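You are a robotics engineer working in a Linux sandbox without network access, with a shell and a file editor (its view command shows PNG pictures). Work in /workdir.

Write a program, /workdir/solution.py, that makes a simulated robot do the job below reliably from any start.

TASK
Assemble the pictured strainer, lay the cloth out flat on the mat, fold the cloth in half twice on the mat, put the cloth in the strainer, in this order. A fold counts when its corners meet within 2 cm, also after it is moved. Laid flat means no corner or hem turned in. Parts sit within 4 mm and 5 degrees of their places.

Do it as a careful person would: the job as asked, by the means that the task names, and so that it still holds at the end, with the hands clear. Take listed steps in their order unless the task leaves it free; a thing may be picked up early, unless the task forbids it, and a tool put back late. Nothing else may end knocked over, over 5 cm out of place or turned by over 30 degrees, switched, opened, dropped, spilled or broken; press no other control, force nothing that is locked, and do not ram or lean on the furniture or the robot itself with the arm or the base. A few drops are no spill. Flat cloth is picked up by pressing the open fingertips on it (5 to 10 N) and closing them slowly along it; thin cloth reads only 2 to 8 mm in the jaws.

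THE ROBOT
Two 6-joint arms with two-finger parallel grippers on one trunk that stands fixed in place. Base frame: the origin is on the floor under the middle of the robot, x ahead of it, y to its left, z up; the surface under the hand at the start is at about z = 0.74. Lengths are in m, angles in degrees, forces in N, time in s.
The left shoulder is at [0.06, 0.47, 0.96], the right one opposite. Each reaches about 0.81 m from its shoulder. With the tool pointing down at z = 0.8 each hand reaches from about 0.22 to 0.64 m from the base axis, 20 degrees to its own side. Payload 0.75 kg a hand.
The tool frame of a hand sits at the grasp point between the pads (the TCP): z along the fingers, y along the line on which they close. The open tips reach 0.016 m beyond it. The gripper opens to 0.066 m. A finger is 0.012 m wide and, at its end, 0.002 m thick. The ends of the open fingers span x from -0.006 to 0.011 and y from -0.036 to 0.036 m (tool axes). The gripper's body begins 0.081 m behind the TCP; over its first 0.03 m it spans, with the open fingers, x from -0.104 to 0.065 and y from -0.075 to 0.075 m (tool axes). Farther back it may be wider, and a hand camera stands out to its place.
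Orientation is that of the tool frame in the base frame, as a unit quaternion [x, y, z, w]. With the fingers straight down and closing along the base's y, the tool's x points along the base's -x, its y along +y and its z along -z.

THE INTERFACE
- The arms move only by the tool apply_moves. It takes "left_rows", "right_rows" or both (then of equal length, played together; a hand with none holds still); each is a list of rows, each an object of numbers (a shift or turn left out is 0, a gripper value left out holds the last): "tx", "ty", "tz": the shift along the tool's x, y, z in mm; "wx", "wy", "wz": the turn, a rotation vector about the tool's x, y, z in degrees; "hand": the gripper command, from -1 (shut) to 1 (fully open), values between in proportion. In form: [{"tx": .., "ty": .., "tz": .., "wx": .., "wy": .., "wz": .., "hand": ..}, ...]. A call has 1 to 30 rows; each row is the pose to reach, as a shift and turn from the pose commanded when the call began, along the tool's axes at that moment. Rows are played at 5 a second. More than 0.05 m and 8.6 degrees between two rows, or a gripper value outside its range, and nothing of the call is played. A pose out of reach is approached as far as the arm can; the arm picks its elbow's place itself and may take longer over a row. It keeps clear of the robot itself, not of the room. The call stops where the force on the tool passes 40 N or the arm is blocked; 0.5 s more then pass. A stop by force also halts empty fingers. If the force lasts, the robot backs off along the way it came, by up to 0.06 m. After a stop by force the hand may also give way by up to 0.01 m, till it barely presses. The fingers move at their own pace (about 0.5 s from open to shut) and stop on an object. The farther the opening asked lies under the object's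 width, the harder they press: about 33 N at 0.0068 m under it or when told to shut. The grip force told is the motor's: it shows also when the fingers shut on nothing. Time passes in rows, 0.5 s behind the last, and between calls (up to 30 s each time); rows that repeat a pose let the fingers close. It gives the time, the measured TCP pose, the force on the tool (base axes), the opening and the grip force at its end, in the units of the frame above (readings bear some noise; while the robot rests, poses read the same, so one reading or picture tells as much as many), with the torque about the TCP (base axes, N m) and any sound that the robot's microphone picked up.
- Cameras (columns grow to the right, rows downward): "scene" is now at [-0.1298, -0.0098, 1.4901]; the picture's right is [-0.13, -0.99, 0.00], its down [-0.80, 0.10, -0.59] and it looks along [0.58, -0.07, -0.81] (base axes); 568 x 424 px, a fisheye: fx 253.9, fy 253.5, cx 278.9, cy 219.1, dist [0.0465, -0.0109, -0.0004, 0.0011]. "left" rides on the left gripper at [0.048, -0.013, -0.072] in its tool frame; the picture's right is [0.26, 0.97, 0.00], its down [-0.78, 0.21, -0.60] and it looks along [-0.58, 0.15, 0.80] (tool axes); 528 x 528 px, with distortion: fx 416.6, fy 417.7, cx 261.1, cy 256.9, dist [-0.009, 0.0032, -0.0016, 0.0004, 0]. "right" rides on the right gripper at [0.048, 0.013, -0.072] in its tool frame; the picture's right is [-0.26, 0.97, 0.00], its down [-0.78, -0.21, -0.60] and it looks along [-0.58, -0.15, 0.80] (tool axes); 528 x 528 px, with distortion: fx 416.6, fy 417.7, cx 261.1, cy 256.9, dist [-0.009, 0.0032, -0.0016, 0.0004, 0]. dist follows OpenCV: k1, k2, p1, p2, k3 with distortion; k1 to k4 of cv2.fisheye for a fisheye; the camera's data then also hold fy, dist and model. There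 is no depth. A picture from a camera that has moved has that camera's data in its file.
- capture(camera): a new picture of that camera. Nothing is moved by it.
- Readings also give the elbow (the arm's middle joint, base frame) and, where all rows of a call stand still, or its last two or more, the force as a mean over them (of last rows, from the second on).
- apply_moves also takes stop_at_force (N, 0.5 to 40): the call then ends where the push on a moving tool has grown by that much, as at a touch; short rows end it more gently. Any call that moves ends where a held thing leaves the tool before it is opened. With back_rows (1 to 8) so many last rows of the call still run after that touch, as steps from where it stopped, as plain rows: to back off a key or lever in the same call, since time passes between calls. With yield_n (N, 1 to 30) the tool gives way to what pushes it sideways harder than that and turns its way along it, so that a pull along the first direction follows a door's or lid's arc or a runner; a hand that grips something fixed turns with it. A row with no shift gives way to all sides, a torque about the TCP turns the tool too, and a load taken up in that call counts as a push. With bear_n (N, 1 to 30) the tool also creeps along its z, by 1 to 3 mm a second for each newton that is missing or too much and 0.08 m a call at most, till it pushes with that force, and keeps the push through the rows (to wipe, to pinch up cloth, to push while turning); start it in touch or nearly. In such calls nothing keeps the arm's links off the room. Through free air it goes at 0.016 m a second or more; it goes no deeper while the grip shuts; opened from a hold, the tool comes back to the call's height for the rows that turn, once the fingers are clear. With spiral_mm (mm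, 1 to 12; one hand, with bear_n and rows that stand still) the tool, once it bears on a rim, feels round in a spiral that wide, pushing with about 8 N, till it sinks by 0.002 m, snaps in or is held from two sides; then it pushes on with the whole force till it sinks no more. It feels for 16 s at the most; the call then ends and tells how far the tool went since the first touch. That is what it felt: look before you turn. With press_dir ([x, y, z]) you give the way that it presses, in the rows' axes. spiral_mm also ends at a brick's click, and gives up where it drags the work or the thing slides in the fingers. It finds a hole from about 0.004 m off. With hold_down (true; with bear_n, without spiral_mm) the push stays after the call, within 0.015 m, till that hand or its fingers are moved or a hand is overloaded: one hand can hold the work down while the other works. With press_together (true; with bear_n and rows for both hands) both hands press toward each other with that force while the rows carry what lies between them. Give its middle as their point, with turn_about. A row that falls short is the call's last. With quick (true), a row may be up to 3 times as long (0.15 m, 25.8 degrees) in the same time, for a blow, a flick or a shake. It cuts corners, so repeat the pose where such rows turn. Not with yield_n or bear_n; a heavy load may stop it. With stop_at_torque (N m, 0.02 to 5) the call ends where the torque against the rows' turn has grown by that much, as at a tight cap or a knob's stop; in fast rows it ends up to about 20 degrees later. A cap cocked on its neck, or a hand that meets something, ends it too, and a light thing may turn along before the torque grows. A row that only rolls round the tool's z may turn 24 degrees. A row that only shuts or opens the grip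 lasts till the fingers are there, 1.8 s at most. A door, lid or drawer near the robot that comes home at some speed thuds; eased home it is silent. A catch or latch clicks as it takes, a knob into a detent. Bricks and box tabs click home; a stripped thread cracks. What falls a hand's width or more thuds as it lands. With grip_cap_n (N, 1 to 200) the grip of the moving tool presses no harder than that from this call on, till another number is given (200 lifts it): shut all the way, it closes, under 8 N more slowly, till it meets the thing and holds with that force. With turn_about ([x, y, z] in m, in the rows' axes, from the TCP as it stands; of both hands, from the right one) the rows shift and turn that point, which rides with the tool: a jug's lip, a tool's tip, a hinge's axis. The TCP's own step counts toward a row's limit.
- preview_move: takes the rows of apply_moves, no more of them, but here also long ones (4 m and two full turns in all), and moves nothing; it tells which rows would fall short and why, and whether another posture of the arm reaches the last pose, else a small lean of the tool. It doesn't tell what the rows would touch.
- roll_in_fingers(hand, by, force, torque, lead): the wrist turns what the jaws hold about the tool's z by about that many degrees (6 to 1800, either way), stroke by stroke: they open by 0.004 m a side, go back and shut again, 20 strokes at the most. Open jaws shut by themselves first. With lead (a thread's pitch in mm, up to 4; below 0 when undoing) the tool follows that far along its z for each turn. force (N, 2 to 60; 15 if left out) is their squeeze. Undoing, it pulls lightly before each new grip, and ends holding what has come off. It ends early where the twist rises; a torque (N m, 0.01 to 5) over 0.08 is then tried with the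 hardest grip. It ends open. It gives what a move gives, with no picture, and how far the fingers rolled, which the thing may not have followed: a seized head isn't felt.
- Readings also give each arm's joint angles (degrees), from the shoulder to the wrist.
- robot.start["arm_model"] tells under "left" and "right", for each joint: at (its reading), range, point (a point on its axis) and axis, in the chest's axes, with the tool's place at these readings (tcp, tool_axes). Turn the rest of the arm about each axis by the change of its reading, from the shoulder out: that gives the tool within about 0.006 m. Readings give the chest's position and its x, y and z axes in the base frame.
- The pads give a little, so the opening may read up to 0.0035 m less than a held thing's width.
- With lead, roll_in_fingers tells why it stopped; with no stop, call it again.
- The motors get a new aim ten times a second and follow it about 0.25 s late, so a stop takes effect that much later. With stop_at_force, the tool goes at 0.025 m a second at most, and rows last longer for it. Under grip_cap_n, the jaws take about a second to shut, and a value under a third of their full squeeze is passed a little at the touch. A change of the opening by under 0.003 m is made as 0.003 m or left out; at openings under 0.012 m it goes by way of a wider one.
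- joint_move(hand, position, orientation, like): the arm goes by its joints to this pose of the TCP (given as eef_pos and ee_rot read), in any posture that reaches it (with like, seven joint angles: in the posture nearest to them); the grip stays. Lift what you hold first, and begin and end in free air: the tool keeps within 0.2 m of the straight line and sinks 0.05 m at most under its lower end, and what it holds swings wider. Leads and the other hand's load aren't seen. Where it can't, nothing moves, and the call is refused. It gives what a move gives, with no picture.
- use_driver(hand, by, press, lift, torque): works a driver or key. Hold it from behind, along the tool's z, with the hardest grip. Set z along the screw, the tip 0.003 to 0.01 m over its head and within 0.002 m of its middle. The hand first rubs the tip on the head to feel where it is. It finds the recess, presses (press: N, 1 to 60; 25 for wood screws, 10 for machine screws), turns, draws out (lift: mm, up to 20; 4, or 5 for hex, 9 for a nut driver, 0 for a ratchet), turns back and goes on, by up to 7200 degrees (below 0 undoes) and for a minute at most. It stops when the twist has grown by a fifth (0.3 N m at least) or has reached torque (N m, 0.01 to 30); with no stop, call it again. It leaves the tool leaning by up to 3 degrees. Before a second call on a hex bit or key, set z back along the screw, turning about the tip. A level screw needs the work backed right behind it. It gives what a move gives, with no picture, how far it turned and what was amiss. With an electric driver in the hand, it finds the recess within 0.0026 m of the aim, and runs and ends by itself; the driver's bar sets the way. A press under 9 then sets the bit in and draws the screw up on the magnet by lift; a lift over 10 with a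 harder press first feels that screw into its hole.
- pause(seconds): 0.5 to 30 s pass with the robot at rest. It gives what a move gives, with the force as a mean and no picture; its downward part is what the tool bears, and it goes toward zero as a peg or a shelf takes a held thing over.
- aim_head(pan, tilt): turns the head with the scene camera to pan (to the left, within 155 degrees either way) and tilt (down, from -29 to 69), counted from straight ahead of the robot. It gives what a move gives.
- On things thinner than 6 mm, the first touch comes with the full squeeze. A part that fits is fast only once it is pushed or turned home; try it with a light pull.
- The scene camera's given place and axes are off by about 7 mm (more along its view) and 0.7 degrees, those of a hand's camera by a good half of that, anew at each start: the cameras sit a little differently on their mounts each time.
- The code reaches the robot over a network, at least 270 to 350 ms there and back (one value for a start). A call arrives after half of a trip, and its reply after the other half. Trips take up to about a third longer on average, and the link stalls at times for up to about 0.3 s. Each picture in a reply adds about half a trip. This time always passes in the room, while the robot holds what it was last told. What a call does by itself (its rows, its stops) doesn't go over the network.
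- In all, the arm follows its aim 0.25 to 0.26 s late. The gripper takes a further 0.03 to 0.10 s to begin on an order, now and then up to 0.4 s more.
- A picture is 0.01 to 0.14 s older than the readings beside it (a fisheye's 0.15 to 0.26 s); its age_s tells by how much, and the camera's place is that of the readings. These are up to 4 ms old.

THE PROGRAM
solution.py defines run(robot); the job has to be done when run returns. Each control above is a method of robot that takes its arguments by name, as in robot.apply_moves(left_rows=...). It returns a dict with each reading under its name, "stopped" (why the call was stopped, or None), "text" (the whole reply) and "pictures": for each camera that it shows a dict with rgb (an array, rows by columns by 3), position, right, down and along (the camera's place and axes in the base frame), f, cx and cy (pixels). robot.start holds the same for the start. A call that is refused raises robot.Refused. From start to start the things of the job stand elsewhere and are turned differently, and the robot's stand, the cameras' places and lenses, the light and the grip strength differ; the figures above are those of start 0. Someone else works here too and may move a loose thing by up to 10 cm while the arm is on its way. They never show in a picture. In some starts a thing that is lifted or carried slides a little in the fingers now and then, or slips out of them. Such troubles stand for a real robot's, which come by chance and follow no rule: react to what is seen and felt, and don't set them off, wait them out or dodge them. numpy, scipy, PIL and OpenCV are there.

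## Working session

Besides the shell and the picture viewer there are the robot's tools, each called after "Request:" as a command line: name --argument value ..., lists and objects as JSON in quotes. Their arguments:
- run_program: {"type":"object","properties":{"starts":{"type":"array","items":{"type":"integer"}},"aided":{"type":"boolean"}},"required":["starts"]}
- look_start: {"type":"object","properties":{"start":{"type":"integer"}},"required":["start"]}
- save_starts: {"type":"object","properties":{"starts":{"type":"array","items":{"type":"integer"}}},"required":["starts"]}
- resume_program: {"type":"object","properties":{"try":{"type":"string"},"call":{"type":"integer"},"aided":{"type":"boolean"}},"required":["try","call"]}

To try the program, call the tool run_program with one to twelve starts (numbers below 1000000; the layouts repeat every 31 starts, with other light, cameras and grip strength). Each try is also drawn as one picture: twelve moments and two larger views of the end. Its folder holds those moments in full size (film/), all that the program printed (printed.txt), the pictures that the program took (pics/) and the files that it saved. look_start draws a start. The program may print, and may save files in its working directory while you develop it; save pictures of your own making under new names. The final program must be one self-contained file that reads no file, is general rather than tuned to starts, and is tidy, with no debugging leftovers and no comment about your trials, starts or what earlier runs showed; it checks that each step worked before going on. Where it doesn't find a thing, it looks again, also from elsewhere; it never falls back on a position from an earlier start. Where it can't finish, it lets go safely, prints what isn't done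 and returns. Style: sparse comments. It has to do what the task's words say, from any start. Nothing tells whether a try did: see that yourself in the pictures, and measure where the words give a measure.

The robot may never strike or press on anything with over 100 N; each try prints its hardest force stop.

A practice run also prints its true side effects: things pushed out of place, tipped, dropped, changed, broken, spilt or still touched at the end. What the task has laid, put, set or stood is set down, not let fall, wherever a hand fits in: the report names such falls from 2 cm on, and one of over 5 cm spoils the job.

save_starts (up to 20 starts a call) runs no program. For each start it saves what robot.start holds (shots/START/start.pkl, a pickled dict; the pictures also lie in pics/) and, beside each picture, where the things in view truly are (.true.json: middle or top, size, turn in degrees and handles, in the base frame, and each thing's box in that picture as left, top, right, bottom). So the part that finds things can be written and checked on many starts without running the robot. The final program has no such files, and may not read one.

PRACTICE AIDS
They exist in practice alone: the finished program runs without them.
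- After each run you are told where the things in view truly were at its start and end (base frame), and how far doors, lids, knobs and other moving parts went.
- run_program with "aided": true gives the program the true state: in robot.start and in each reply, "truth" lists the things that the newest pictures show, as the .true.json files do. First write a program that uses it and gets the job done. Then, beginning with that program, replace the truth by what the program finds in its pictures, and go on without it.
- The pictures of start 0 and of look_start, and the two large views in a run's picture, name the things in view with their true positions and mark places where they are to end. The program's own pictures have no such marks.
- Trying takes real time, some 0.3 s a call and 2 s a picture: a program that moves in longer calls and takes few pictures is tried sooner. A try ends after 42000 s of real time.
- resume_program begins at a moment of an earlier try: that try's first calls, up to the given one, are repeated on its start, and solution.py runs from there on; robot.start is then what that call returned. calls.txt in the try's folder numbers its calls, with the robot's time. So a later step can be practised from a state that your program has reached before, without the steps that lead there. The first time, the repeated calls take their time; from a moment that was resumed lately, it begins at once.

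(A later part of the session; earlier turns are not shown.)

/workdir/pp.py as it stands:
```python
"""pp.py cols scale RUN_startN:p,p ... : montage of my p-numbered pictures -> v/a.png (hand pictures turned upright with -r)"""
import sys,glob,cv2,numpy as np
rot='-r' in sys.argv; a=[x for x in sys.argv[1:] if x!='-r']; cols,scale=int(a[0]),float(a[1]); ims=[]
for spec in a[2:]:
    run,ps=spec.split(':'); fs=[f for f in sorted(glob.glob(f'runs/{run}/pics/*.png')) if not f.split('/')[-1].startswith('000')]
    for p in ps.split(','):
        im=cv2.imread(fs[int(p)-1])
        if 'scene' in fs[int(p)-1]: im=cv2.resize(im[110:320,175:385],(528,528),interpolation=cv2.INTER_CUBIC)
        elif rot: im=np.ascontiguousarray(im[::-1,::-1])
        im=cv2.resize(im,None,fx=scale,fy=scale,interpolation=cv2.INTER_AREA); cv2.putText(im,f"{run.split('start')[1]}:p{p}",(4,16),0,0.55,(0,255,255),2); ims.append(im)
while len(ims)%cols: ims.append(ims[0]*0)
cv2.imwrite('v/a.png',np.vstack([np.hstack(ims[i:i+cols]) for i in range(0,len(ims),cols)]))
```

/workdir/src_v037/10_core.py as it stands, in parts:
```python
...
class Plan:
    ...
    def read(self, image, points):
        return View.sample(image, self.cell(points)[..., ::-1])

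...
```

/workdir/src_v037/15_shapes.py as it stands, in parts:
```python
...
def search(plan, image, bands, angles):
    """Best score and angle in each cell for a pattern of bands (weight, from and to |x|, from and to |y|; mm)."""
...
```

```bash
cd /workdir && for r in 026 027 029 030; do for f in runs/${r}_start*; do grep -E "TWO|gaps|Z (released|gathered|S )" $f/dbg.txt | cut -c1-170 | sed "s|^|${f#runs/} |" ; done; done | grep -v ONE | awk '{$2="";$3="";print}' | cut -c1-165 | head -120
```

```text
026_start0   p23] gathered open 0.88 gaps [([243, -12, 0], 1), ([243, -8, 3], 4)] most 367 [[552, -131, 4], [309, -122, 1], [317, 151, 1], [560, 139, 1]]
026_start0   p23] lifted open 0.09 gaps [([2, -6, -2], 29), ([4, -5, 0], 31)] most 275 [[312, -130, 31], [308, -125, 31], [305, 145, 31], [307, 139, 29]]
026_start0   p24] laid open 0.49 gaps [([-2, -4, -1], 3), ([1, -5, -1], 1)] most 277 [[364, -131, 1], [364, -126, 2], [366, 146, 4], [364, 142, 3]]
026_start0   p24] opened open 0.51 gaps [([-1, -4, -1], 3), ([2, -5, -1], 1)] most 276 [[364, -130, 1], [362, -125, 2], [365, 146, 4], [364, 142, 3]]
026_start0   p26] FOLD1 open 0.51 gaps [([-1, -4, -1], 3), ([2, -5, -1], 1)] most 276 [[364, -130, 1], [362, -125, 2], [365, 146, 4], [364, 142, 3]]
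026_start0   p26] before open 0.51 gaps [([0, -276, -3], 1), ([-2, -267, -1], 2)] most 276 [[364, -130, 1], [362, -125, 2], [365, 146, 4], [364, 142, 3]]
026_start0   p26] pass1 open 0.45 gaps [([8, -235, -2], 1), ([6, -223, -2], 1)] most 235 [[365, -111, 1], [362, -104, 1], [358, 124, 3], [356, 119, 3]]
026_start0   p27] pass2 open 0.41 gaps [([9, -197, -2], 1), ([7, -178, 0], 2)] most 197 [[355, -97, 1], [352, -84, 2], [346, 100, 3], [345, 94, 2]]
026_start0   p28] gathered open 0.4 gaps [([6, -177, -2], 1), ([3, -156, 0], 2)] most 177 [[349, -84, 1], [346, -69, 2], [343, 93, 3], [343, 87, 2]]
026_start0   p29] hung open 0.09 gaps [([4, -25, -6], 13), ([-11, -19, 20], 33)] most 36 [[371, 6, 13], [360, -2, 33], [367, 31, 19], [371, 17, 13]]
026_start0   p30] lifted open 0.07 gaps [([-18, -3, -5], 17), ([-6, 15, 23], 39)] most 28 [[298, 107, 17], [301, 120, 39], [316, 110, 22], [307, 105, 16]]
026_start0   p31] laid open 0.24 gaps [([-9, -9, 4], 5), ([18, 15, -1], 1)] most 32 [[301, 98, 5], [324, 120, 1], [310, 107, 1], [306, 105, 2]]
026_start0   p32] opened open 0.27 gaps [([-10, -10, 4], 5), ([21, 20, -1], 1)] most 38 [[298, 97, 5], [325, 124, 1], [308, 107, 1], [304, 104, 2]]
026_start0   p34] FOLD2 open 0.29 gaps [([-11, -7, 4], 5), ([27, 17, -1], 1)] most 40 [[321, 117, 5], [355, 139, 1], [332, 124, 1], [328, 122, 2]]
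026_start0   p34] gathered open 0.26 gaps [([26, 15, 0], 2), ([11, 8, -4], 1)] most 39 [[325, 114, 5], [358, 135, 2], [336, 122, 1], [332, 120, 2]]
026_start0   p34] lifted open 0.1 gaps [([-5, 15, 12], 51), ([31, 21, -7], 37)] most 38 [[298, 43, 44], [311, 71, 51], [329, 64, 37], [316, 56, 39]]
026_start0   p35] laid open 0.25 gaps [([-2, 18, 8], 9), ([25, 25, -19], 1)] most 40 [[323, 21, 20], [345, 44, 9], [348, 46, 1], [347, 26, 1]]
026_start0   p35] opened open 0.27 gaps [([-2, 18, 8], 9), ([25, 25, -19], 1)] most 40 [[322, 22, 20], [345, 45, 9], [347, 47, 1], [347, 27, 1]]
026_start0   p37] MOVED open 0.27 gaps [([-2, 18, 8], 9), ([25, 25, -19], 1)] most 40 [[322, 22, 20], [345, 45, 9], [347, 47, 1], [347, 27, 1]]
026_start10   p13] gathered open 0.88 gaps [([240, -3, 0], 1), ([241, -5, 1], 2)] most 367 [[302, 155, 1], [542, 152, 1], [542, -123, 2], [301, -118, 1]]
026_start10   p13] lifted open 0.07 gaps [([2, 2, 1], 33), ([6, -3, 1], 33)] most 272 [[311, 144, 32], [313, 146, 33], [294, -126, 33], [288, -123, 32]]
026_start10   p14] laid open 0.49 gaps [([-2, -3, -1], 5), ([0, -5, -3], 5)] most 278 [[361, 151, 6], [359, 148, 5], [359, -127, 5], [359, -122, 8]]
026_start10   p14] opened open 0.52 gaps [([-2, -2, -1], 5), ([0, -4, -3], 5)] most 275 [[362, 151, 6], [360, 149, 5], [358, -124, 5], [358, -120, 8]]
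026_start10   p16] FOLD1 open 0.52 gaps [([-2, -2, -1], 5), ([0, -4, -3], 5)] most 275 [[362, 151, 6], [360, 149, 5], [358, -124, 5], [358, -120, 8]]
026_start10   p16] before open 0.52 gaps [([-2, -273, 0], 5), ([-4, -271, 2], 8)] most 275 [[362, 151, 6], [360, 149, 5], [358, -124, 5], [358, -120, 8]]
026_start10   p16] pass1 open 0.45 gaps [([1, -229, 1], 5), ([1, -228, 3], 7)] most 232 [[354, 129, 4], [353, 126, 4], [354, -103, 5], [355, -99, 7]]
026_start10   p17] seeded open 0.44 gaps [([5, -222, 2], 5), ([2, -216, 3], 7)] most 225 [[350, 123, 4], [349, 120, 3], [354, -102, 5], [352, -93, 7]]
026_start10   p18] raised open 0.44 gaps [([7, -234, 1], 5), ([3, -228, 3], 8)] most 237 [[359, 130, 5], [357, 127, 4], [364, -107, 5], [362, -98, 8]]
026_start10   p19] hung open 0.13 gaps [([6, -20, -2], 27), ([-12, -46, 0], 60)] most 66 [[382, 51, 60], [403, 20, 29], [409, 0, 27], [370, 5, 60]]
026_start10   p20] lifted open 0.14 gaps [([-21, -11, 0], 27), ([-38, -1, 1], 55)] most 66 [[318, 87, 54], [304, 48, 27], [283, 37, 27], [280, 86, 55]]
026_start10   p21] laid open 0.27 gaps [([-4, -8, 9], 10), ([5, 35, 0], 1)] most 94 [[313, 87, 1], [286, 43, 1], [282, 35, 10], [318, 122, 1]]
026_start10   p21] opened open 0.28 gaps [([-4, -8, 9], 10), ([6, 35, 0], 1)] most 94 [[311, 87, 1], [284, 43, 1], [280, 35, 10], [317, 122, 1]]
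026_start10   p23] FOLD2 open 0.28 gaps [([-4, -8, 9], 10), ([6, 35, 0], 1)] most 94 [[311, 87, 1], [284, 43, 1], [280, 35, 10], [317, 122, 1]]
026_start11   p26] gathered open 0.89 gaps [([240, -4, 0], 3), ([243, -5, 4], 5)] most 370 [[533, 122, 5], [519, -152, 3], [279, -148, 3], [290, 127, 1]]
026_start11   p26] lifted open 0.08 gaps [([14, 6, 0], 31), ([4, 7, 2], 34)] most 279 [[301, 126, 34], [308, -147, 31], [294, -153, 31], [297, 119, 32]]
026_start11   p27] laid open 0.5 gaps [([-2, 6, -2], 6), ([2, 8, -2], 1)] most 281 [[355, 126, 1], [356, -149, 6], [358, -155, 8], [353, 118, 3]]
026_start11   p27] opened open 0.52 gaps [([-1, 6, -2], 6), ([2, 8, -2], 1)] most 281 [[355, 125, 1], [358, -150, 6], [359, -156, 8], [353, 117, 3]]
026_start11   p29] FOLD1 open 0.52 gaps [([-1, 6, -2], 6), ([2, 8, -2], 1)] most 281 [[355, 125, 1], [358, -150, 6], [359, -156, 8], [353, 117, 3]]
026_start11   p29] before open 0.52 gaps [([4, -281, 7], 8), ([5, -267, 3], 6)] most 281 [[355, 125, 1], [358, -150, 6], [359, -156, 8], [353, 117, 3]]
026_start11   p29] pass1 open 0.43 gaps [([-7, -253, 7], 8), ([-5, -237, 3], 6)] most 253 [[378, 117, 1], [368, -130, 6], [371, -136, 8], [373, 107, 3]]
026_start11   p30] gathered open 0.42 gaps [([-13, -234, 7], 8), ([-8, -216, 2], 5)] most 234 [[372, 109, 1], [358, -119, 5], [359, -125, 8], [366, 97, 3]]
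026_start11   p31] hung open 0.07 gaps [([-6, -24, 15], 24), ([1, -13, -4], 20)] most 28 [[392, -7, 9], [381, -17, 20], [386, -31, 24], [380, -4, 24]]
026_start11   p32] lifted open 0.07 gaps [([25, -5, 13], 23), ([19, 2, -6], 21)] most 28 [[285, -25, 10], [301, -32, 21], [310, -30, 23], [282, -34, 27]]
026_start11   p33] laid open 0.23 gaps [([14, -6, -7], 1), ([-2, 1, -8], 1)] most 16 [[302, -28, 8], [314, -33, 1], [316, -34, 1], [316, -34, 9]]
026_start11   p34] opened open 0.26 gaps [([13, -6, -7], 1), ([-1, 2, -8], 1)] most 15 [[305, -31, 8], [317, -35, 1], [318, -37, 1], [318, -37, 9]]
026_start11   p36] FOLD2 open 0.27 gaps [([12, -4, -8], 1), ([-8, 5, -8], 2)] most 19 [[312, -36, 9], [322, -38, 2], [324, -40, 1], [330, -43, 10]]
026_start11   p36] gathered open 0.24 gaps [([18, -7, 2], 10), ([1, -2, -1], 1)] most 19 [[310, -36, 8], [320, -39, 2], [321, -41, 1], [328, -43, 10]]
026_start11   p36] lifted open 0.12 gaps [([4, -17, 16], 51), ([29, -4, 9], 42)] most 62 [[319, -34, 35], [340, -66, 33], [369, -70, 42], [323, -51, 51]]
026_start11   p37] laid open 0.27 gaps [([16, 0, 4], 5), ([54, 12, 0], 1)] most 92 [[314, -41, 1], [351, -68, 1], [405, -56, 1], [330, -41, 5]]
026_start11   p37] opened open 0.29 gaps [([16, -1, 4], 5), ([54, 13, 0], 1)] most 92 [[314, -42, 1], [351, -69, 1], [405, -56, 1], [330, -43, 5]]
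026_start11   p39] MOVED open 0.29 gaps [([16, -1, 4], 5), ([54, 13, 0], 1)] most 92 [[314, -42, 1], [351, -69, 1], [405, -56, 1], [330, -43, 5]]
026_start3   p30] gathered open 0.88 gaps [([241, 1, 0], 1), ([239, -1, 7], 8)] most 370 [[536, -135, 1], [524, 136, 8], [285, 137, 1], [295, -136, 1]]
026_start3   p30] lifted open 0.09 gaps [([28, -11, 0], 33), ([18, -8, 2], 34)] most 278 [[317, -130, 33], [315, 140, 34], [297, 149, 32], [289, -118, 33]]
026_start3   p31] laid open 0.47 gaps [([2, -7, -3], 6), ([0, -8, -9], 1)] most 280 [[371, -130, 6], [369, 142, 1], [369, 150, 10], [369, -123, 9]]
026_start3   p31] opened open 0.5 gaps [([2, -7, -3], 6), ([1, -8, -10], 1)] most 279 [[369, -130, 6], [369, 141, 1], [368, 149, 11], [367, -123, 9]]
026_start3   p33] FOLD1 open 0.5 gaps [([2, -7, -3], 6), ([1, -8, -10], 1)] most 279 [[369, -130, 6], [369, 141, 1], [368, 149, 11], [367, -123, 9]]
026_start3   p33] before open 0.5 gaps [([1, -279, -5], 6), ([-2, -264, 8], 9)] most 279 [[369, -130, 6], [369, 141, 1], [368, 149, 11], [367, -123, 9]]
026_start3   p33] pass1 open 0.46 gaps [([7, -247, -4], 6), ([1, -223, 6], 7)] most 247 [[371, -119, 6], [364, 119, 1], [364, 128, 10], [365, -104, 7]]
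026_start3   p34] seeded open 0.46 gaps [([11, -245, -4], 6), ([-2, -207, 4], 5)] most 245 [[372, -122, 6], [361, 113, 1], [361, 123, 10], [359, -94, 5]]
026_start3   p35] raised open 0.44 gaps [([18, -253, -5], 6), ([2, -219, 4], 5)] most 253 [[388, -127, 6], [370, 118, 1], [370, 126, 11], [372, -101, 5]]
026_start3   p36] hung open 0.13 gaps [([17, -24, -39], 21), ([-29, -30, 33], 62)] most 59 [[431, -5, 21], [417, 20, 29], [414, 19, 60], [388, -10, 62]]
026_start3   p37] lifted open 0.14 gaps [([-19, -30, -30], 21), ([-25, 38, 26], 53)] most 61 [[296, 27, 21], [317, 40, 27], [315, 56, 51], [292, 79, 53]]
026_start3   p38] laid open 0.26 gaps [([-34, -37, 5], 6), ([25, 58, -6], 1)] most 78 [[283, 37, 6], [296, 47, 7], [317, 74, 1], [321, 104, 1]]
026_start3   p38] opened open 0.27 gaps [([-33, -37, 4], 5), ([24, 58, -6], 1)] most 77 [[283, 37, 5], [296, 47, 7], [316, 74, 1], [320, 104, 1]]
026_start3   p40] FOLD2 open 0.27 gaps [([-31, -38, 4], 5), ([22, 59, -4], 2)] most 77 [[287, 33, 5], [299, 44, 6], [318, 70, 1], [321, 102, 2]]
026_start4   p17] gathered open 0.89 gaps [([242, -5, 8], 9), ([236, 1, 12], 13)] most 367 [[297, 116, 1], [296, -156, 1], [538, -161, 9], [533, 117, 13]]
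026_start4   p17] lifted open 0.1 gaps [([11, -5, 3], 34), ([14, 1, 7], 40)] most 277 [[296, 136, 33], [301, -135, 31], [312, -140, 34], [310, 137, 40]]
026_start4   p18] laid open 0.5 gaps [([0, -5, -2], 1), ([0, 2, -2], 1)] most 279 [[354, 137, 3], [354, -135, 3], [354, -140, 1], [354, 139, 1]]
026_start4   p18] opened open 0.52 gaps [([0, -5, -2], 1), ([0, 2, -2], 1)] most 279 [[354, 135, 3], [356, -137, 3], [356, -142, 1], [354, 137, 1]]
026_start4   p20] FOLD1 open 0.52 gaps [([0, -5, -2], 1), ([0, 2, -2], 1)] most 279 [[354, 135, 3], [356, -137, 3], [356, -142, 1], [354, 137, 1]]
026_start4   p20] before open 0.52 gaps [([2, -279, 0], 1), ([2, -272, 0], 3)] most 279 [[354, 135, 3], [356, -137, 3], [356, -142, 1], [354, 137, 1]]
026_start4   p20] pass1 open 0.44 gaps [([6, -237, 0], 1), ([7, -230, 0], 3)] most 237 [[347, 112, 3], [355, -118, 3], [354, -122, 1], [347, 115, 1]]
026_start4   p21] pass2 open 0.41 gaps [([5, -191, 0], 1), ([5, -185, 0], 3)] most 191 [[335, 89, 3], [340, -96, 3], [339, -100, 1], [334, 91, 1]]
026_start4   p22] gathered open 0.39 gaps [([1, -170, 0], 1), ([3, -162, 1], 3)] most 170 [[331, 78, 2], [334, -84, 3], [333, -87, 1], [332, 83, 1]]
026_start4   p23] hung open 0.09 gaps [([1, -2, 0], 12), ([10, -11, -7], 21)] most 19 [[352, 0, 28], [362, -11, 21], [362, -4, 12], [362, -2, 12]]
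026_start4   p24] lifted open 0.08 gaps [([3, -2, 1], 15), ([15, 12, -7], 22)] most 22 [[290, -49, 29], [305, -37, 22], [296, -35, 15], [293, -33, 14]]
026_start4   p25] laid open 0.24 gaps [([1, 3, -1], 3), ([-8, 17, 1], 2)] most 20 [[316, -51, 1], [308, -34, 2], [304, -34, 3], [303, -37, 4]]
026_start4   p26] opened open 0.26 gaps [([1, 3, -1], 3), ([-4, 14, -1], 1)] most 15 [[316, -52, 2], [312, -38, 1], [308, -39, 3], [307, -42, 4]]
026_start4   p28] FOLD2 open 0.28 gaps [([0, 2, -1], 4), ([-7, 12, 0], 2)] most 15 [[343, -65, 2], [336, -53, 2], [332, -55, 4], [332, -57, 5]]
026_start4   p28] opened open 0.27 gaps [([-9, 10, -2], 2), ([1, 2, -1], 4)] most 15 [[326, -91, 4], [317, -81, 2], [314, -82, 4], [313, -84, 5]]
026_start4   p30] MOVED open 0.27 gaps [([-9, 10, -2], 2), ([1, 2, -1], 4)] most 15 [[326, -91, 4], [317, -81, 2], [314, -82, 4], [313, -84, 5]]
026_start7   p26] gathered open 0.89 gaps [([240, 14, -4], 5), ([239, 6, 12], 13)] most 367 [[542, -128, 5], [523, 140, 13], [284, 134, 1], [302, -142, 9]]
026_start7   p26] lifted open 0.08 gaps [([29, -6, -4], 33), ([28, -9, 4], 35)] most 275 [[299, -125, 33], [318, 141, 35], [290, 150, 31], [270, -119, 37]]
026_start7   p27] laid open 0.5 gaps [([-2, -5, -12], 3), ([-2, -6, -3], 1)] most 280 [[356, -128, 3], [354, 146, 1], [356, 152, 4], [358, -123, 15]]
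026_start7   p27] opened open 0.53 gaps [([-2, -5, -12], 3), ([-2, -6, -3], 1)] most 279 [[356, -127, 3], [354, 146, 1], [356, 152, 4], [358, -122, 15]]
026_start7   p29] FOLD1 open 0.53 gaps [([-2, -5, -12], 3), ([-2, -6, -3], 1)] most 279 [[356, -127, 3], [354, 146, 1], [356, 152, 4], [358, -122, 15]]
026_start7   p29] before open 0.53 gaps [([0, -279, -1], 3), ([4, -268, 14], 15)] most 279 [[356, -127, 3], [354, 146, 1], [356, 152, 4], [358, -122, 15]]
026_start7   p29] pass1 open 0.46 gaps [([-2, -238, -2], 2), ([4, -227, 13], 14)] most 238 [[350, -105, 2], [350, 126, 1], [352, 133, 4], [354, -101, 14]]
026_start7   p30] pass2 open 0.42 gaps [([11, -210, 0], 4), ([17, -200, 13], 14)] most 210 [[350, -99, 4], [338, 104, 1], [339, 111, 4], [355, -96, 14]]
026_start7   p31] gathered open 0.4 gaps [([12, -192, 0], 4), ([12, -175, 13], 14)] most 192 [[348, -91, 4], [337, 95, 1], [336, 101, 4], [349, -80, 14]]
026_start7   p32] hung open 0.08 gaps [([16, -30, -16], 3), ([8, -24, 3], 20)] most 48 [[381, 6, 3], [366, 12, 17], [365, 36, 19], [374, -12, 20]]
026_start7   p33] lifted open 0.08 gaps [([-35, -16, -14], 5), ([-23, -6, 3], 23)] most 50 [[277, 96, 5], [285, 112, 20], [312, 112, 19], [262, 106, 23]]
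026_start7   p34] laid open 0.23 gaps [([-20, -19, 5], 7), ([-5, -6, 7], 19)] most 28 [[291, 93, 7], [310, 108, 12], [311, 112, 2], [305, 102, 19]]
026_start7   p35] opened open 0.26 gaps [([-20, -19, 4], 7), ([-2, -6, 7], 19)] most 27 [[291, 95, 7], [309, 110, 12], [311, 114, 3], [307, 104, 19]]
026_start7   p37] FOLD2 open 0.27 gaps [([-23, -15, 5], 8), ([-4, -5, 6], 19)] most 27 [[316, 117, 8], [337, 128, 13], [339, 132, 3], [333, 123, 19]]
026_start7   p37] gathered open 0.25 gaps [([17, 5, 11], 19), ([-2, -4, 10], 13)] most 27 [[330, 109, 8], [351, 120, 13], [353, 124, 3], [347, 114, 19]]
026_start7   p37] lifted open 0.11 gaps [([-13, 26, 11], 61), ([-19, 8, 3], 58)] most 45 [[313, 76, 50], [323, 95, 58], [342, 87, 55], [300, 102, 61]]
026_start7   p38] laid open 0.26 gaps [([8, 1, 13], 19), ([-6, -2, 8], 14)] most 34 [[343, 41, 6], [369, 53, 14], [375, 55, 6], [351, 42, 19]]
026_start7   p38] opened open 0.27 gaps [([9, 0, 11], 18), ([-6, -2, 8], 14)] most 34 [[343, 41, 7], [369, 53, 14], [375, 55, 6], [352, 41, 18]]
026_start7   p40] MOVED open 0.27 gaps [([9, 0, 11], 18), ([-6, -2, 8], 14)] most 34 [[343, 41, 7], [369, 53, 14], [375, 55, 6], [352, 41, 18]]
026_start8   p17] gathered open 0.88 gaps [([240, -12, 6], 8), ([233, -26, 2], 3)] most 364 [[526, -128, 8], [286, -116, 2], [300, 158, 1], [533, 132, 3]]
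026_start8   p17] lifted open 0.09 gaps [([10, 6, 1], 32), ([4, -6, 9], 37)] most 273 [[308, -122, 32], [298, -128, 31], [302, 146, 28], [306, 140, 37]]
026_start8   p18] laid open 0.48 gaps [([-2, 3, -5], 1), ([10, -3, -6], 13)] most 272 [[355, -126, 1], [357, -129, 6], [355, 143, 19], [365, 140, 13]]
026_start8   p18] opened open 0.51 gaps [([-1, 3, -5], 1), ([10, -4, -6], 12)] most 271 [[355, -125, 1], [356, -128, 6], [355, 143, 18], [365, 139, 12]]
026_start8   p20] FOLD1 open 0.51 gaps [([-1, 3, -5], 1), ([10, -4, -6], 12)] most 271 [[355, -125, 1], [356, -128, 6], [355, 143, 18], [365, 139, 12]]
026_start8   p20] before open 0.51 gaps [([1, -271, -12], 6), ([-10, -264, -11], 1)] most 271 [[355, -125, 1], [356, -128, 6], [355, 143, 18], [365, 139, 12]]
026_start8   p20] pass1 open 0.43 gaps [([-13, -244, -12], 6), ([-24, -238, -12], 1)] most 244 [[360, -107, 1], [360, -109, 6], [373, 135, 18], [383, 131, 13]]
026_start8   p21] gathered open 0.43 gaps [([-13, -228, -13], 4), ([-34, -225, -11], 1)] most 232 [[350, -95, 1], [354, -101, 4], [366, 127, 17], [383, 130, 12]]
026_start8   p22] hung open 0.1 gaps [([3, -32, 14], 30), ([-20, -13, 24], 25)] most 50 [[363, -5, 25], [363, -28, 30], [360, 4, 16], [383, 8, 1]]
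026_start8   p23] lifted open 0.07 gaps [([-11, 0, 12], 28), ([-9, 21, 24], 25)] most 39 [[293, 102, 25], [285, 105, 28], [296, 104, 16], [302, 80, 1]]
026_start8   p24] laid open 0.25 gaps [([7, -2, 9], 10), ([25, 18, -7], 3)] most 32 [[315, 100, 3], [315, 102, 10], [308, 104, 1], [290, 82, 10]]
026_start8   p25] opened open 0.27 gaps [([6, -2, 9], 10), ([25, 17, -7], 3)] most 31 [[319, 103, 3], [318, 106, 10], [312, 108, 1], [294, 86, 10]]
026_start8   p27] FOLD2 open 0.28 gaps [([21, -3, 11], 12), ([29, 14, -7], 3)] most 43 [[324, 99, 3], [334, 105, 12], [313, 108, 1], [295, 86, 10]]
026_start8   p27] gathered open 0.27 gaps [([22, -7, 11], 12), ([30, 12, -7], 3)] most 43 [[325, 101, 3], [335, 105, 12], [313, 112, 1], [295, 90, 10]]
026_start8   p27] lifted open 0.11 gaps [([-54, 29, 27], 42), ([-17, 9, 26], 40)] most 66 [[306, 62, 40], [302, 80, 42], [356, 50, 15], [323, 53, 14]]
026_start8   p28] laid open 0.24 gaps [([-64, 20, 21], 22), ([-24, -4, 12], 13)] most 70 [[326, 36, 13], [323, 36, 22], [387, 16, 1], [350, 40, 1]]
026_start8   p28] opened open 0.26 gaps [([-66, 23, 18], 19), ([-25, -2, 9], 10)] most 72 [[325, 38, 10], [321, 39, 19], [387, 16, 1], [350, 40, 1]]
026_start8   p30] MOVED open 0.26 gaps [([-66, 23, 18], 19), ([-25, -2, 9], 10)] most 72 [[325, 38, 10], [321, 39, 19], [387, 16, 1], [350, 40, 1]]
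026_start9   p29] gathered open 0.89 gaps [([242, -7, -1], 3), ([240, -10, 0], 1)] most 367 [[549, -143, 1], [555, 132, 3], [313, 139, 4], [309, -133, 1]]
026_start9   p29] lifted open 0.09 gaps [([16, -2, -1], 32), ([5, -8, -6], 31)] most 276 [[310, -111, 31], [322, 163, 32], [306, 165, 33], [304, -104, 37]]
```

```bash
cd /workdir && python3 pp.py 4 0.8 037_start7:98,99,102,103 037_start4:83,84 037_start13:111,112 037_start7:74,75,80,81
```

```text
(no output)
```

View /workdir/v/a.png

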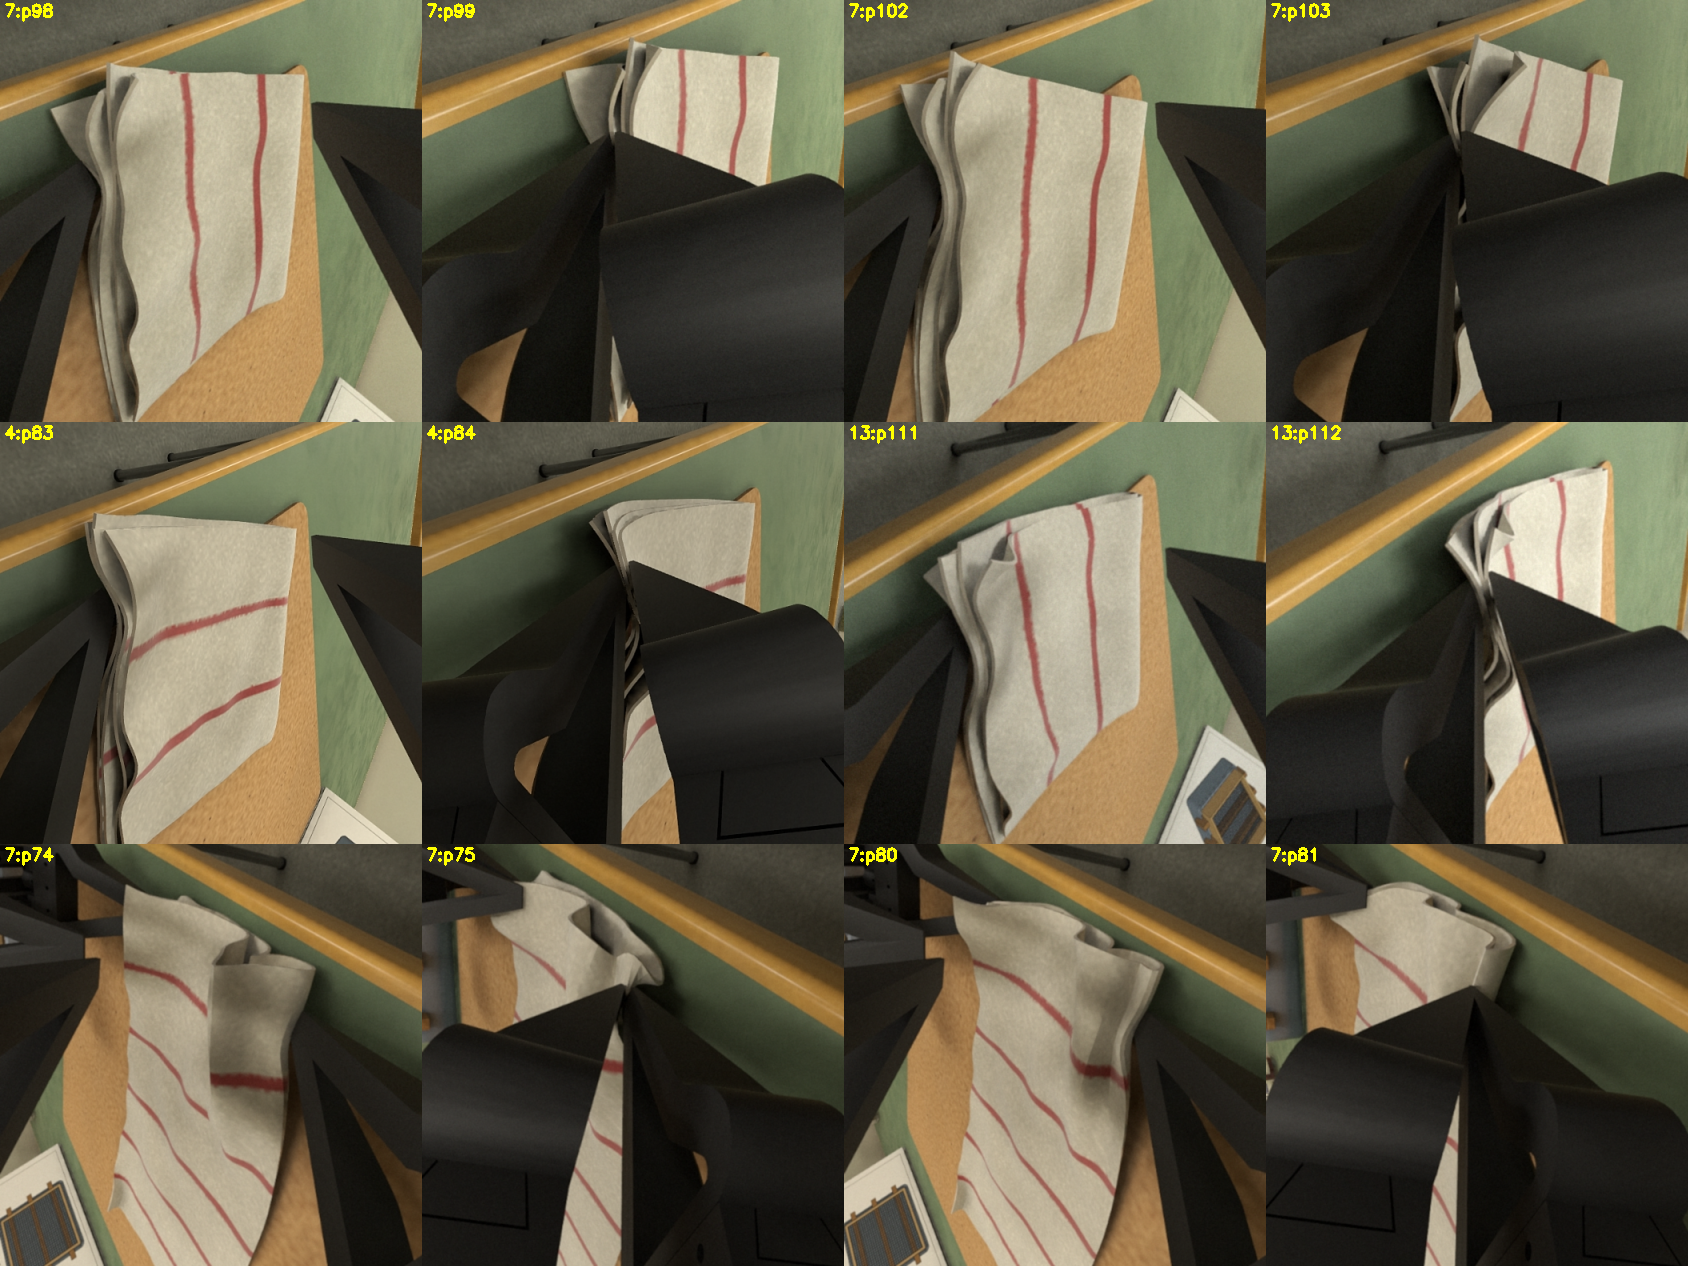

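```bash
cd /workdir && for f in runs/029_start* runs/030_start*; do grep -E "Z (before|gathered|hung|released|laid)|VARIANT" $f/dbg.txt | sed -E "s/h-tip \[[^]]*\]//; s/f-tip \[[^]]*\]//; s/ f \[[^]]*\]//; s/\{.*('zopen.*)/\1/" | cut -c1-200 | sed "s|^|${f#runs/} |" | awk '{$2="";$3="";print}' | grep -B1 -A4 "Z before" | grep -v '^--' | cut -c1-170; done | head -90
```

```text
(no output)
```

```bash
cd /workdir && for f in runs/03[4-7]_start*; do grep -E "Z (seen|under|clamped)|clamp (left|right)" $f/dbg.txt | grep -B3 -A1 "Z under" | grep -v '^--' | python3 -c "
import sys,re
L=sys.stdin.read().split('\n'); seen=None; n=0
g=lambda k,x:eval(re.search(k+r' (\[.*?\])',x)[1])
for l in L:
    if 'Z seen' in l and 'most' in l: seen=l; n=0
    elif ' clamp ' in l: n+=1
    elif 'Z under' in l and seen and 'most' in l: under=l
    elif 'Z clamped' in l and seen and 'most' in l:
        print('$f'[5:], 'fold' if n==2 else 'stow','z',g(' z',seen),'held',g('held',seen),'>',g('held',l),'push',[b-a for a,b in zip(g(' h',seen),g(' h',under))],'z',g(' z',l),re.findall(r'\[[^\[]*\]',l)[-1])
"; done
```

```text
034_start15 fold z [1, 10, 0, -1] held [6, 4, 1] > [8, 9, 5] push [-2, -9] z [1, 10, 24, 19] [2.7, 2.7]
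034_start15 stow z [-3, 2, 4, 3] held [5, -3, 1] > [5, -3, 0] push [-3, 12] z [15, 16, 14, 14] [65.7, 4.2]
034_start2 fold z [1, 3, 1, -3] held [-8, -2, 4] > [-5, 24, 16] push [5, -8] z [1, 3, 29, 13] [3.2, 2.5]
036_start1 fold z [7, 11, -1, -3] held [2, 0, 2] > [-4, 18, 12] push [5, -17] z [7, 11, 24, 12] [3.0, 7.8]
036_start11 fold z [7, 10, 0, -3] held [-3, 0, 3] > [-4, 21, 19] push [3, -15] z [8, 11, 29, 10] [3.0, 3.0]
036_start11 stow z [-2, 1, 0, 17] held [-3, -5, -17] > [-5, -3, -18] push [-2, 36] z [-2, 1, 0, 18] [65.9, 0.0]
036_start11 stow z [-2, 1, 0, 18] held [-4, -5, -18] > [-4, 0, -13] push [-3, 36] z [-2, 2, 4, 17] [65.9, 2.5]
036_start11 stow z [-3, 1, 2, 17] held [-4, -4, -15] > [-3, 1, -6] push [-5, 31] z [0, 4, 5, 11] [65.9, 3.4]
036_start2 fold z [1, 9, 6, -3] held [4, 2, 9] > [-1, 19, 24] push [6, -8] z [1, 9, 32, 8] [2.9, 2.5]
036_start2 stow z [-3, 0, 1, 15] held [2, -7, -14] > [3, -5, -7] push [-2, 13] z [4, 7, 11, 18] [65.5, 4.0]
036_start3 fold z [4, 7, 6, -1] held [-4, 0, 7] > [-9, 22, 15] push [5, -12] z [4, 6, 26, 11] [3.0, 2.9]
036_start3 stow z [-3, -3, 6, 18] held [-5, -4, -12] > [-7, 6, -3] push [-2, 20] z [-3, -2, 11, 14] [65.7, 3.3]
036_start5 fold z [1, 3, 1, -1] held [1, -1, 2] > [-1, 25, 15] push [7, -12] z [1, 3, 25, 10] [2.9, 2.9]
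036_start5 stow z [-3, -1, 4, 16] held [-4, 9, -12] > [-5, 14, -11] push [-5, 25] z [-3, 6, 9, 20] [65.6, 3.8]
036_start6 fold z [1, 9, 1, -1] held [0, -2, 2] > [1, 16, 8] push [7, -12] z [1, 9, 21, 13] [4.0, 2.5]
037_start0 fold z [9, 20, 11, -3] held [-3, 2, 14] > [11, -11, 9] push [4, 21] z [9, 20, 22, 13] [2.1, 3.4]
037_start13 fold z [1, 15, 0, -3] held [3, -4, 3] > [6, -26, 18] push [2, 13] z [1, 15, 25, 7] [2.5, 2.8]
037_start13 stow z [-3, 1, 4, 12] held [-8, 2, -8] > [-3, -3, -3] push [-2, 13] z [12, 15, 20, 23] [66.1, 3.9]
037_start15 fold z [1, 15, 19, -3] held [-6, 8, 22] > [9, 39, 15] push [5, 31] z [1, 15, 17, 2] [2.3, 0.0]
037_start15 fold z [2, 15, 21, -3] held [0, 13, 24] > [8, 32, 25] push [5, 26] z [2, 15, 22, -3] [2.3, 0.0]
037_start15 fold z [2, 15, 20, -3] held [-1, 12, 23] > [7, 31, 26] push [7, 30] z [2, 15, 23, -3] [2.7, 0.0]
037_start15 fold z [2, 15, 20, -3] held [0, 13, 23] > [5, 24, 27] push [6, 28] z [2, 15, 24, -3] [2.7, 0.0]
037_start15 fold z [2, 15, 20, -3] held [-2, 12, 23] > [3, 8, 31] push [6, 29] z [1, 15, 39, 8] [2.3, 2.3]
037_start15 stow z [-3, 10, 6, 14] held [98, 43, -8] > [87, 38, -20] push [3, 5] z [17, 29, 5, 25] [65.7, 3.4]
037_start4 fold z [8, 16, 9, 7] held [0, -1, 2] > [4, -2, 5] push [3, 15] z [8, 16, 29, 24] [2.2, 2.7]
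037_start4 stow z [-2, 2, 2, 4] held [-1, -2, -2] > [-2, -1, 0] push [-6, 22] z [9, 13, 17, 17] [65.7, 3.6]
037_start7 fold z [1, 21, -1, -3] held [1, 0, 2] > [0, -1, 25] push [5, 17] z [1, 21, 22, -3] [2.2, 1.7]
037_start7 fold z [1, 21, 1, -3] held [2, 0, 4] > [2, -4, 4] push [5, 15] z [1, 21, 24, 20] [0.0, 2.6]
037_start7 fold z [1, 21, 3, -3] held [0, 0, 6] > [4, -3, 3] push [4, 15] z [1, 21, 23, 20] [0.0, 2.8]
037_start7 fold z [1, 21, 3, -3] held [0, 0, 6] > [2, -4, 4] push [4, 14] z [1, 21, 23, 19] [2.1, 2.7]
037_start7 stow z [-3, 7, 8, 15] held [-6, -3, -7] > [-5, -5, -5] push [-4, 25] z [-3, 13, 14, 19] [65.9, 1.8]
037_start7 stow z [-3, 8, 10, 16] held [-5, -4, -6] > [-9, -2, -12] push [-3, 23] z [5, 13, 14, 26] [65.9, 3.2]
```

```bash
cd /workdir && grep -l "zopen" runs/*/solution.py | cut -d_ -f1 | sort | uniq -c; grep -c "Z gathered" runs/*/dbg.txt | grep -v ":0"; grep -c "Z S gathered" runs/*/dbg.txt | grep -v ":0"; ls exp -t | head -12; grep -n "zscoop\|scoop" src_v026/*.py src_v033/*.py | head
```

```text
     10 runs/027
runs/027_start0/dbg.txt:1
runs/027_start1/dbg.txt:1
runs/027_start4/dbg.txt:1
runs/027_start5/dbg.txt:1
runs/027_start7/dbg.txt:1
runs/027_start8/dbg.txt:1
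runs/027_start9/dbg.txt:1
runs/027_start0/dbg.txt:1
runs/027_start1/dbg.txt:1
runs/027_start5/dbg.txt:1
runs/027_start9/dbg.txt:4
runs/032_start10/dbg.txt:1
runs/032_start6/dbg.txt:1
runs/032_start8/dbg.txt:1
runs/033_start0/dbg.txt:1
runs/033_start4/dbg.txt:1
e3.py
mat_033.py
e13.py
mat.py
mat_032.py
e12.py
edge.py
e11.py
p1.py
e10.py
zed.py
e9.py
src_v026/70_cloth.py:12:Pinch = collections.namedtuple('Pinch', 'spot closing opening slide scoop slack creep press edge gap lean', defaults=(0, 0, 0, 0, PRESS, 0, 0, 0))
src_v026/70_cloth.py:117:            R = turn(np.cross(toward(closing), UP) * np.radians(pinch.scoop)) @ tool_down(closing + flip, lean)
src_v026/75_steps.py:324:        pinch = Pinch(edge - outward * inset, heading(-outward), opening, slide=opening / 2, scoop=6)
src_v033/70_cloth.py:12:Pinch = collections.namedtuple('Pinch', 'spot closing opening slide scoop slack creep press edge gap lean', defaults=(0, 0, 0, 0, PRESS, 0, 0, 0))
src_v033/70_cloth.py:118:            R = turn(np.cross(toward(closing), UP) * np.radians(pinch.scoop)) @ tool_down(closing + flip, lean)
src_v033/75_steps.py:330:        pinch = Pinch(edge - outward * inset, heading(-outward), opening, slide=opening / 2, scoop=6)
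```

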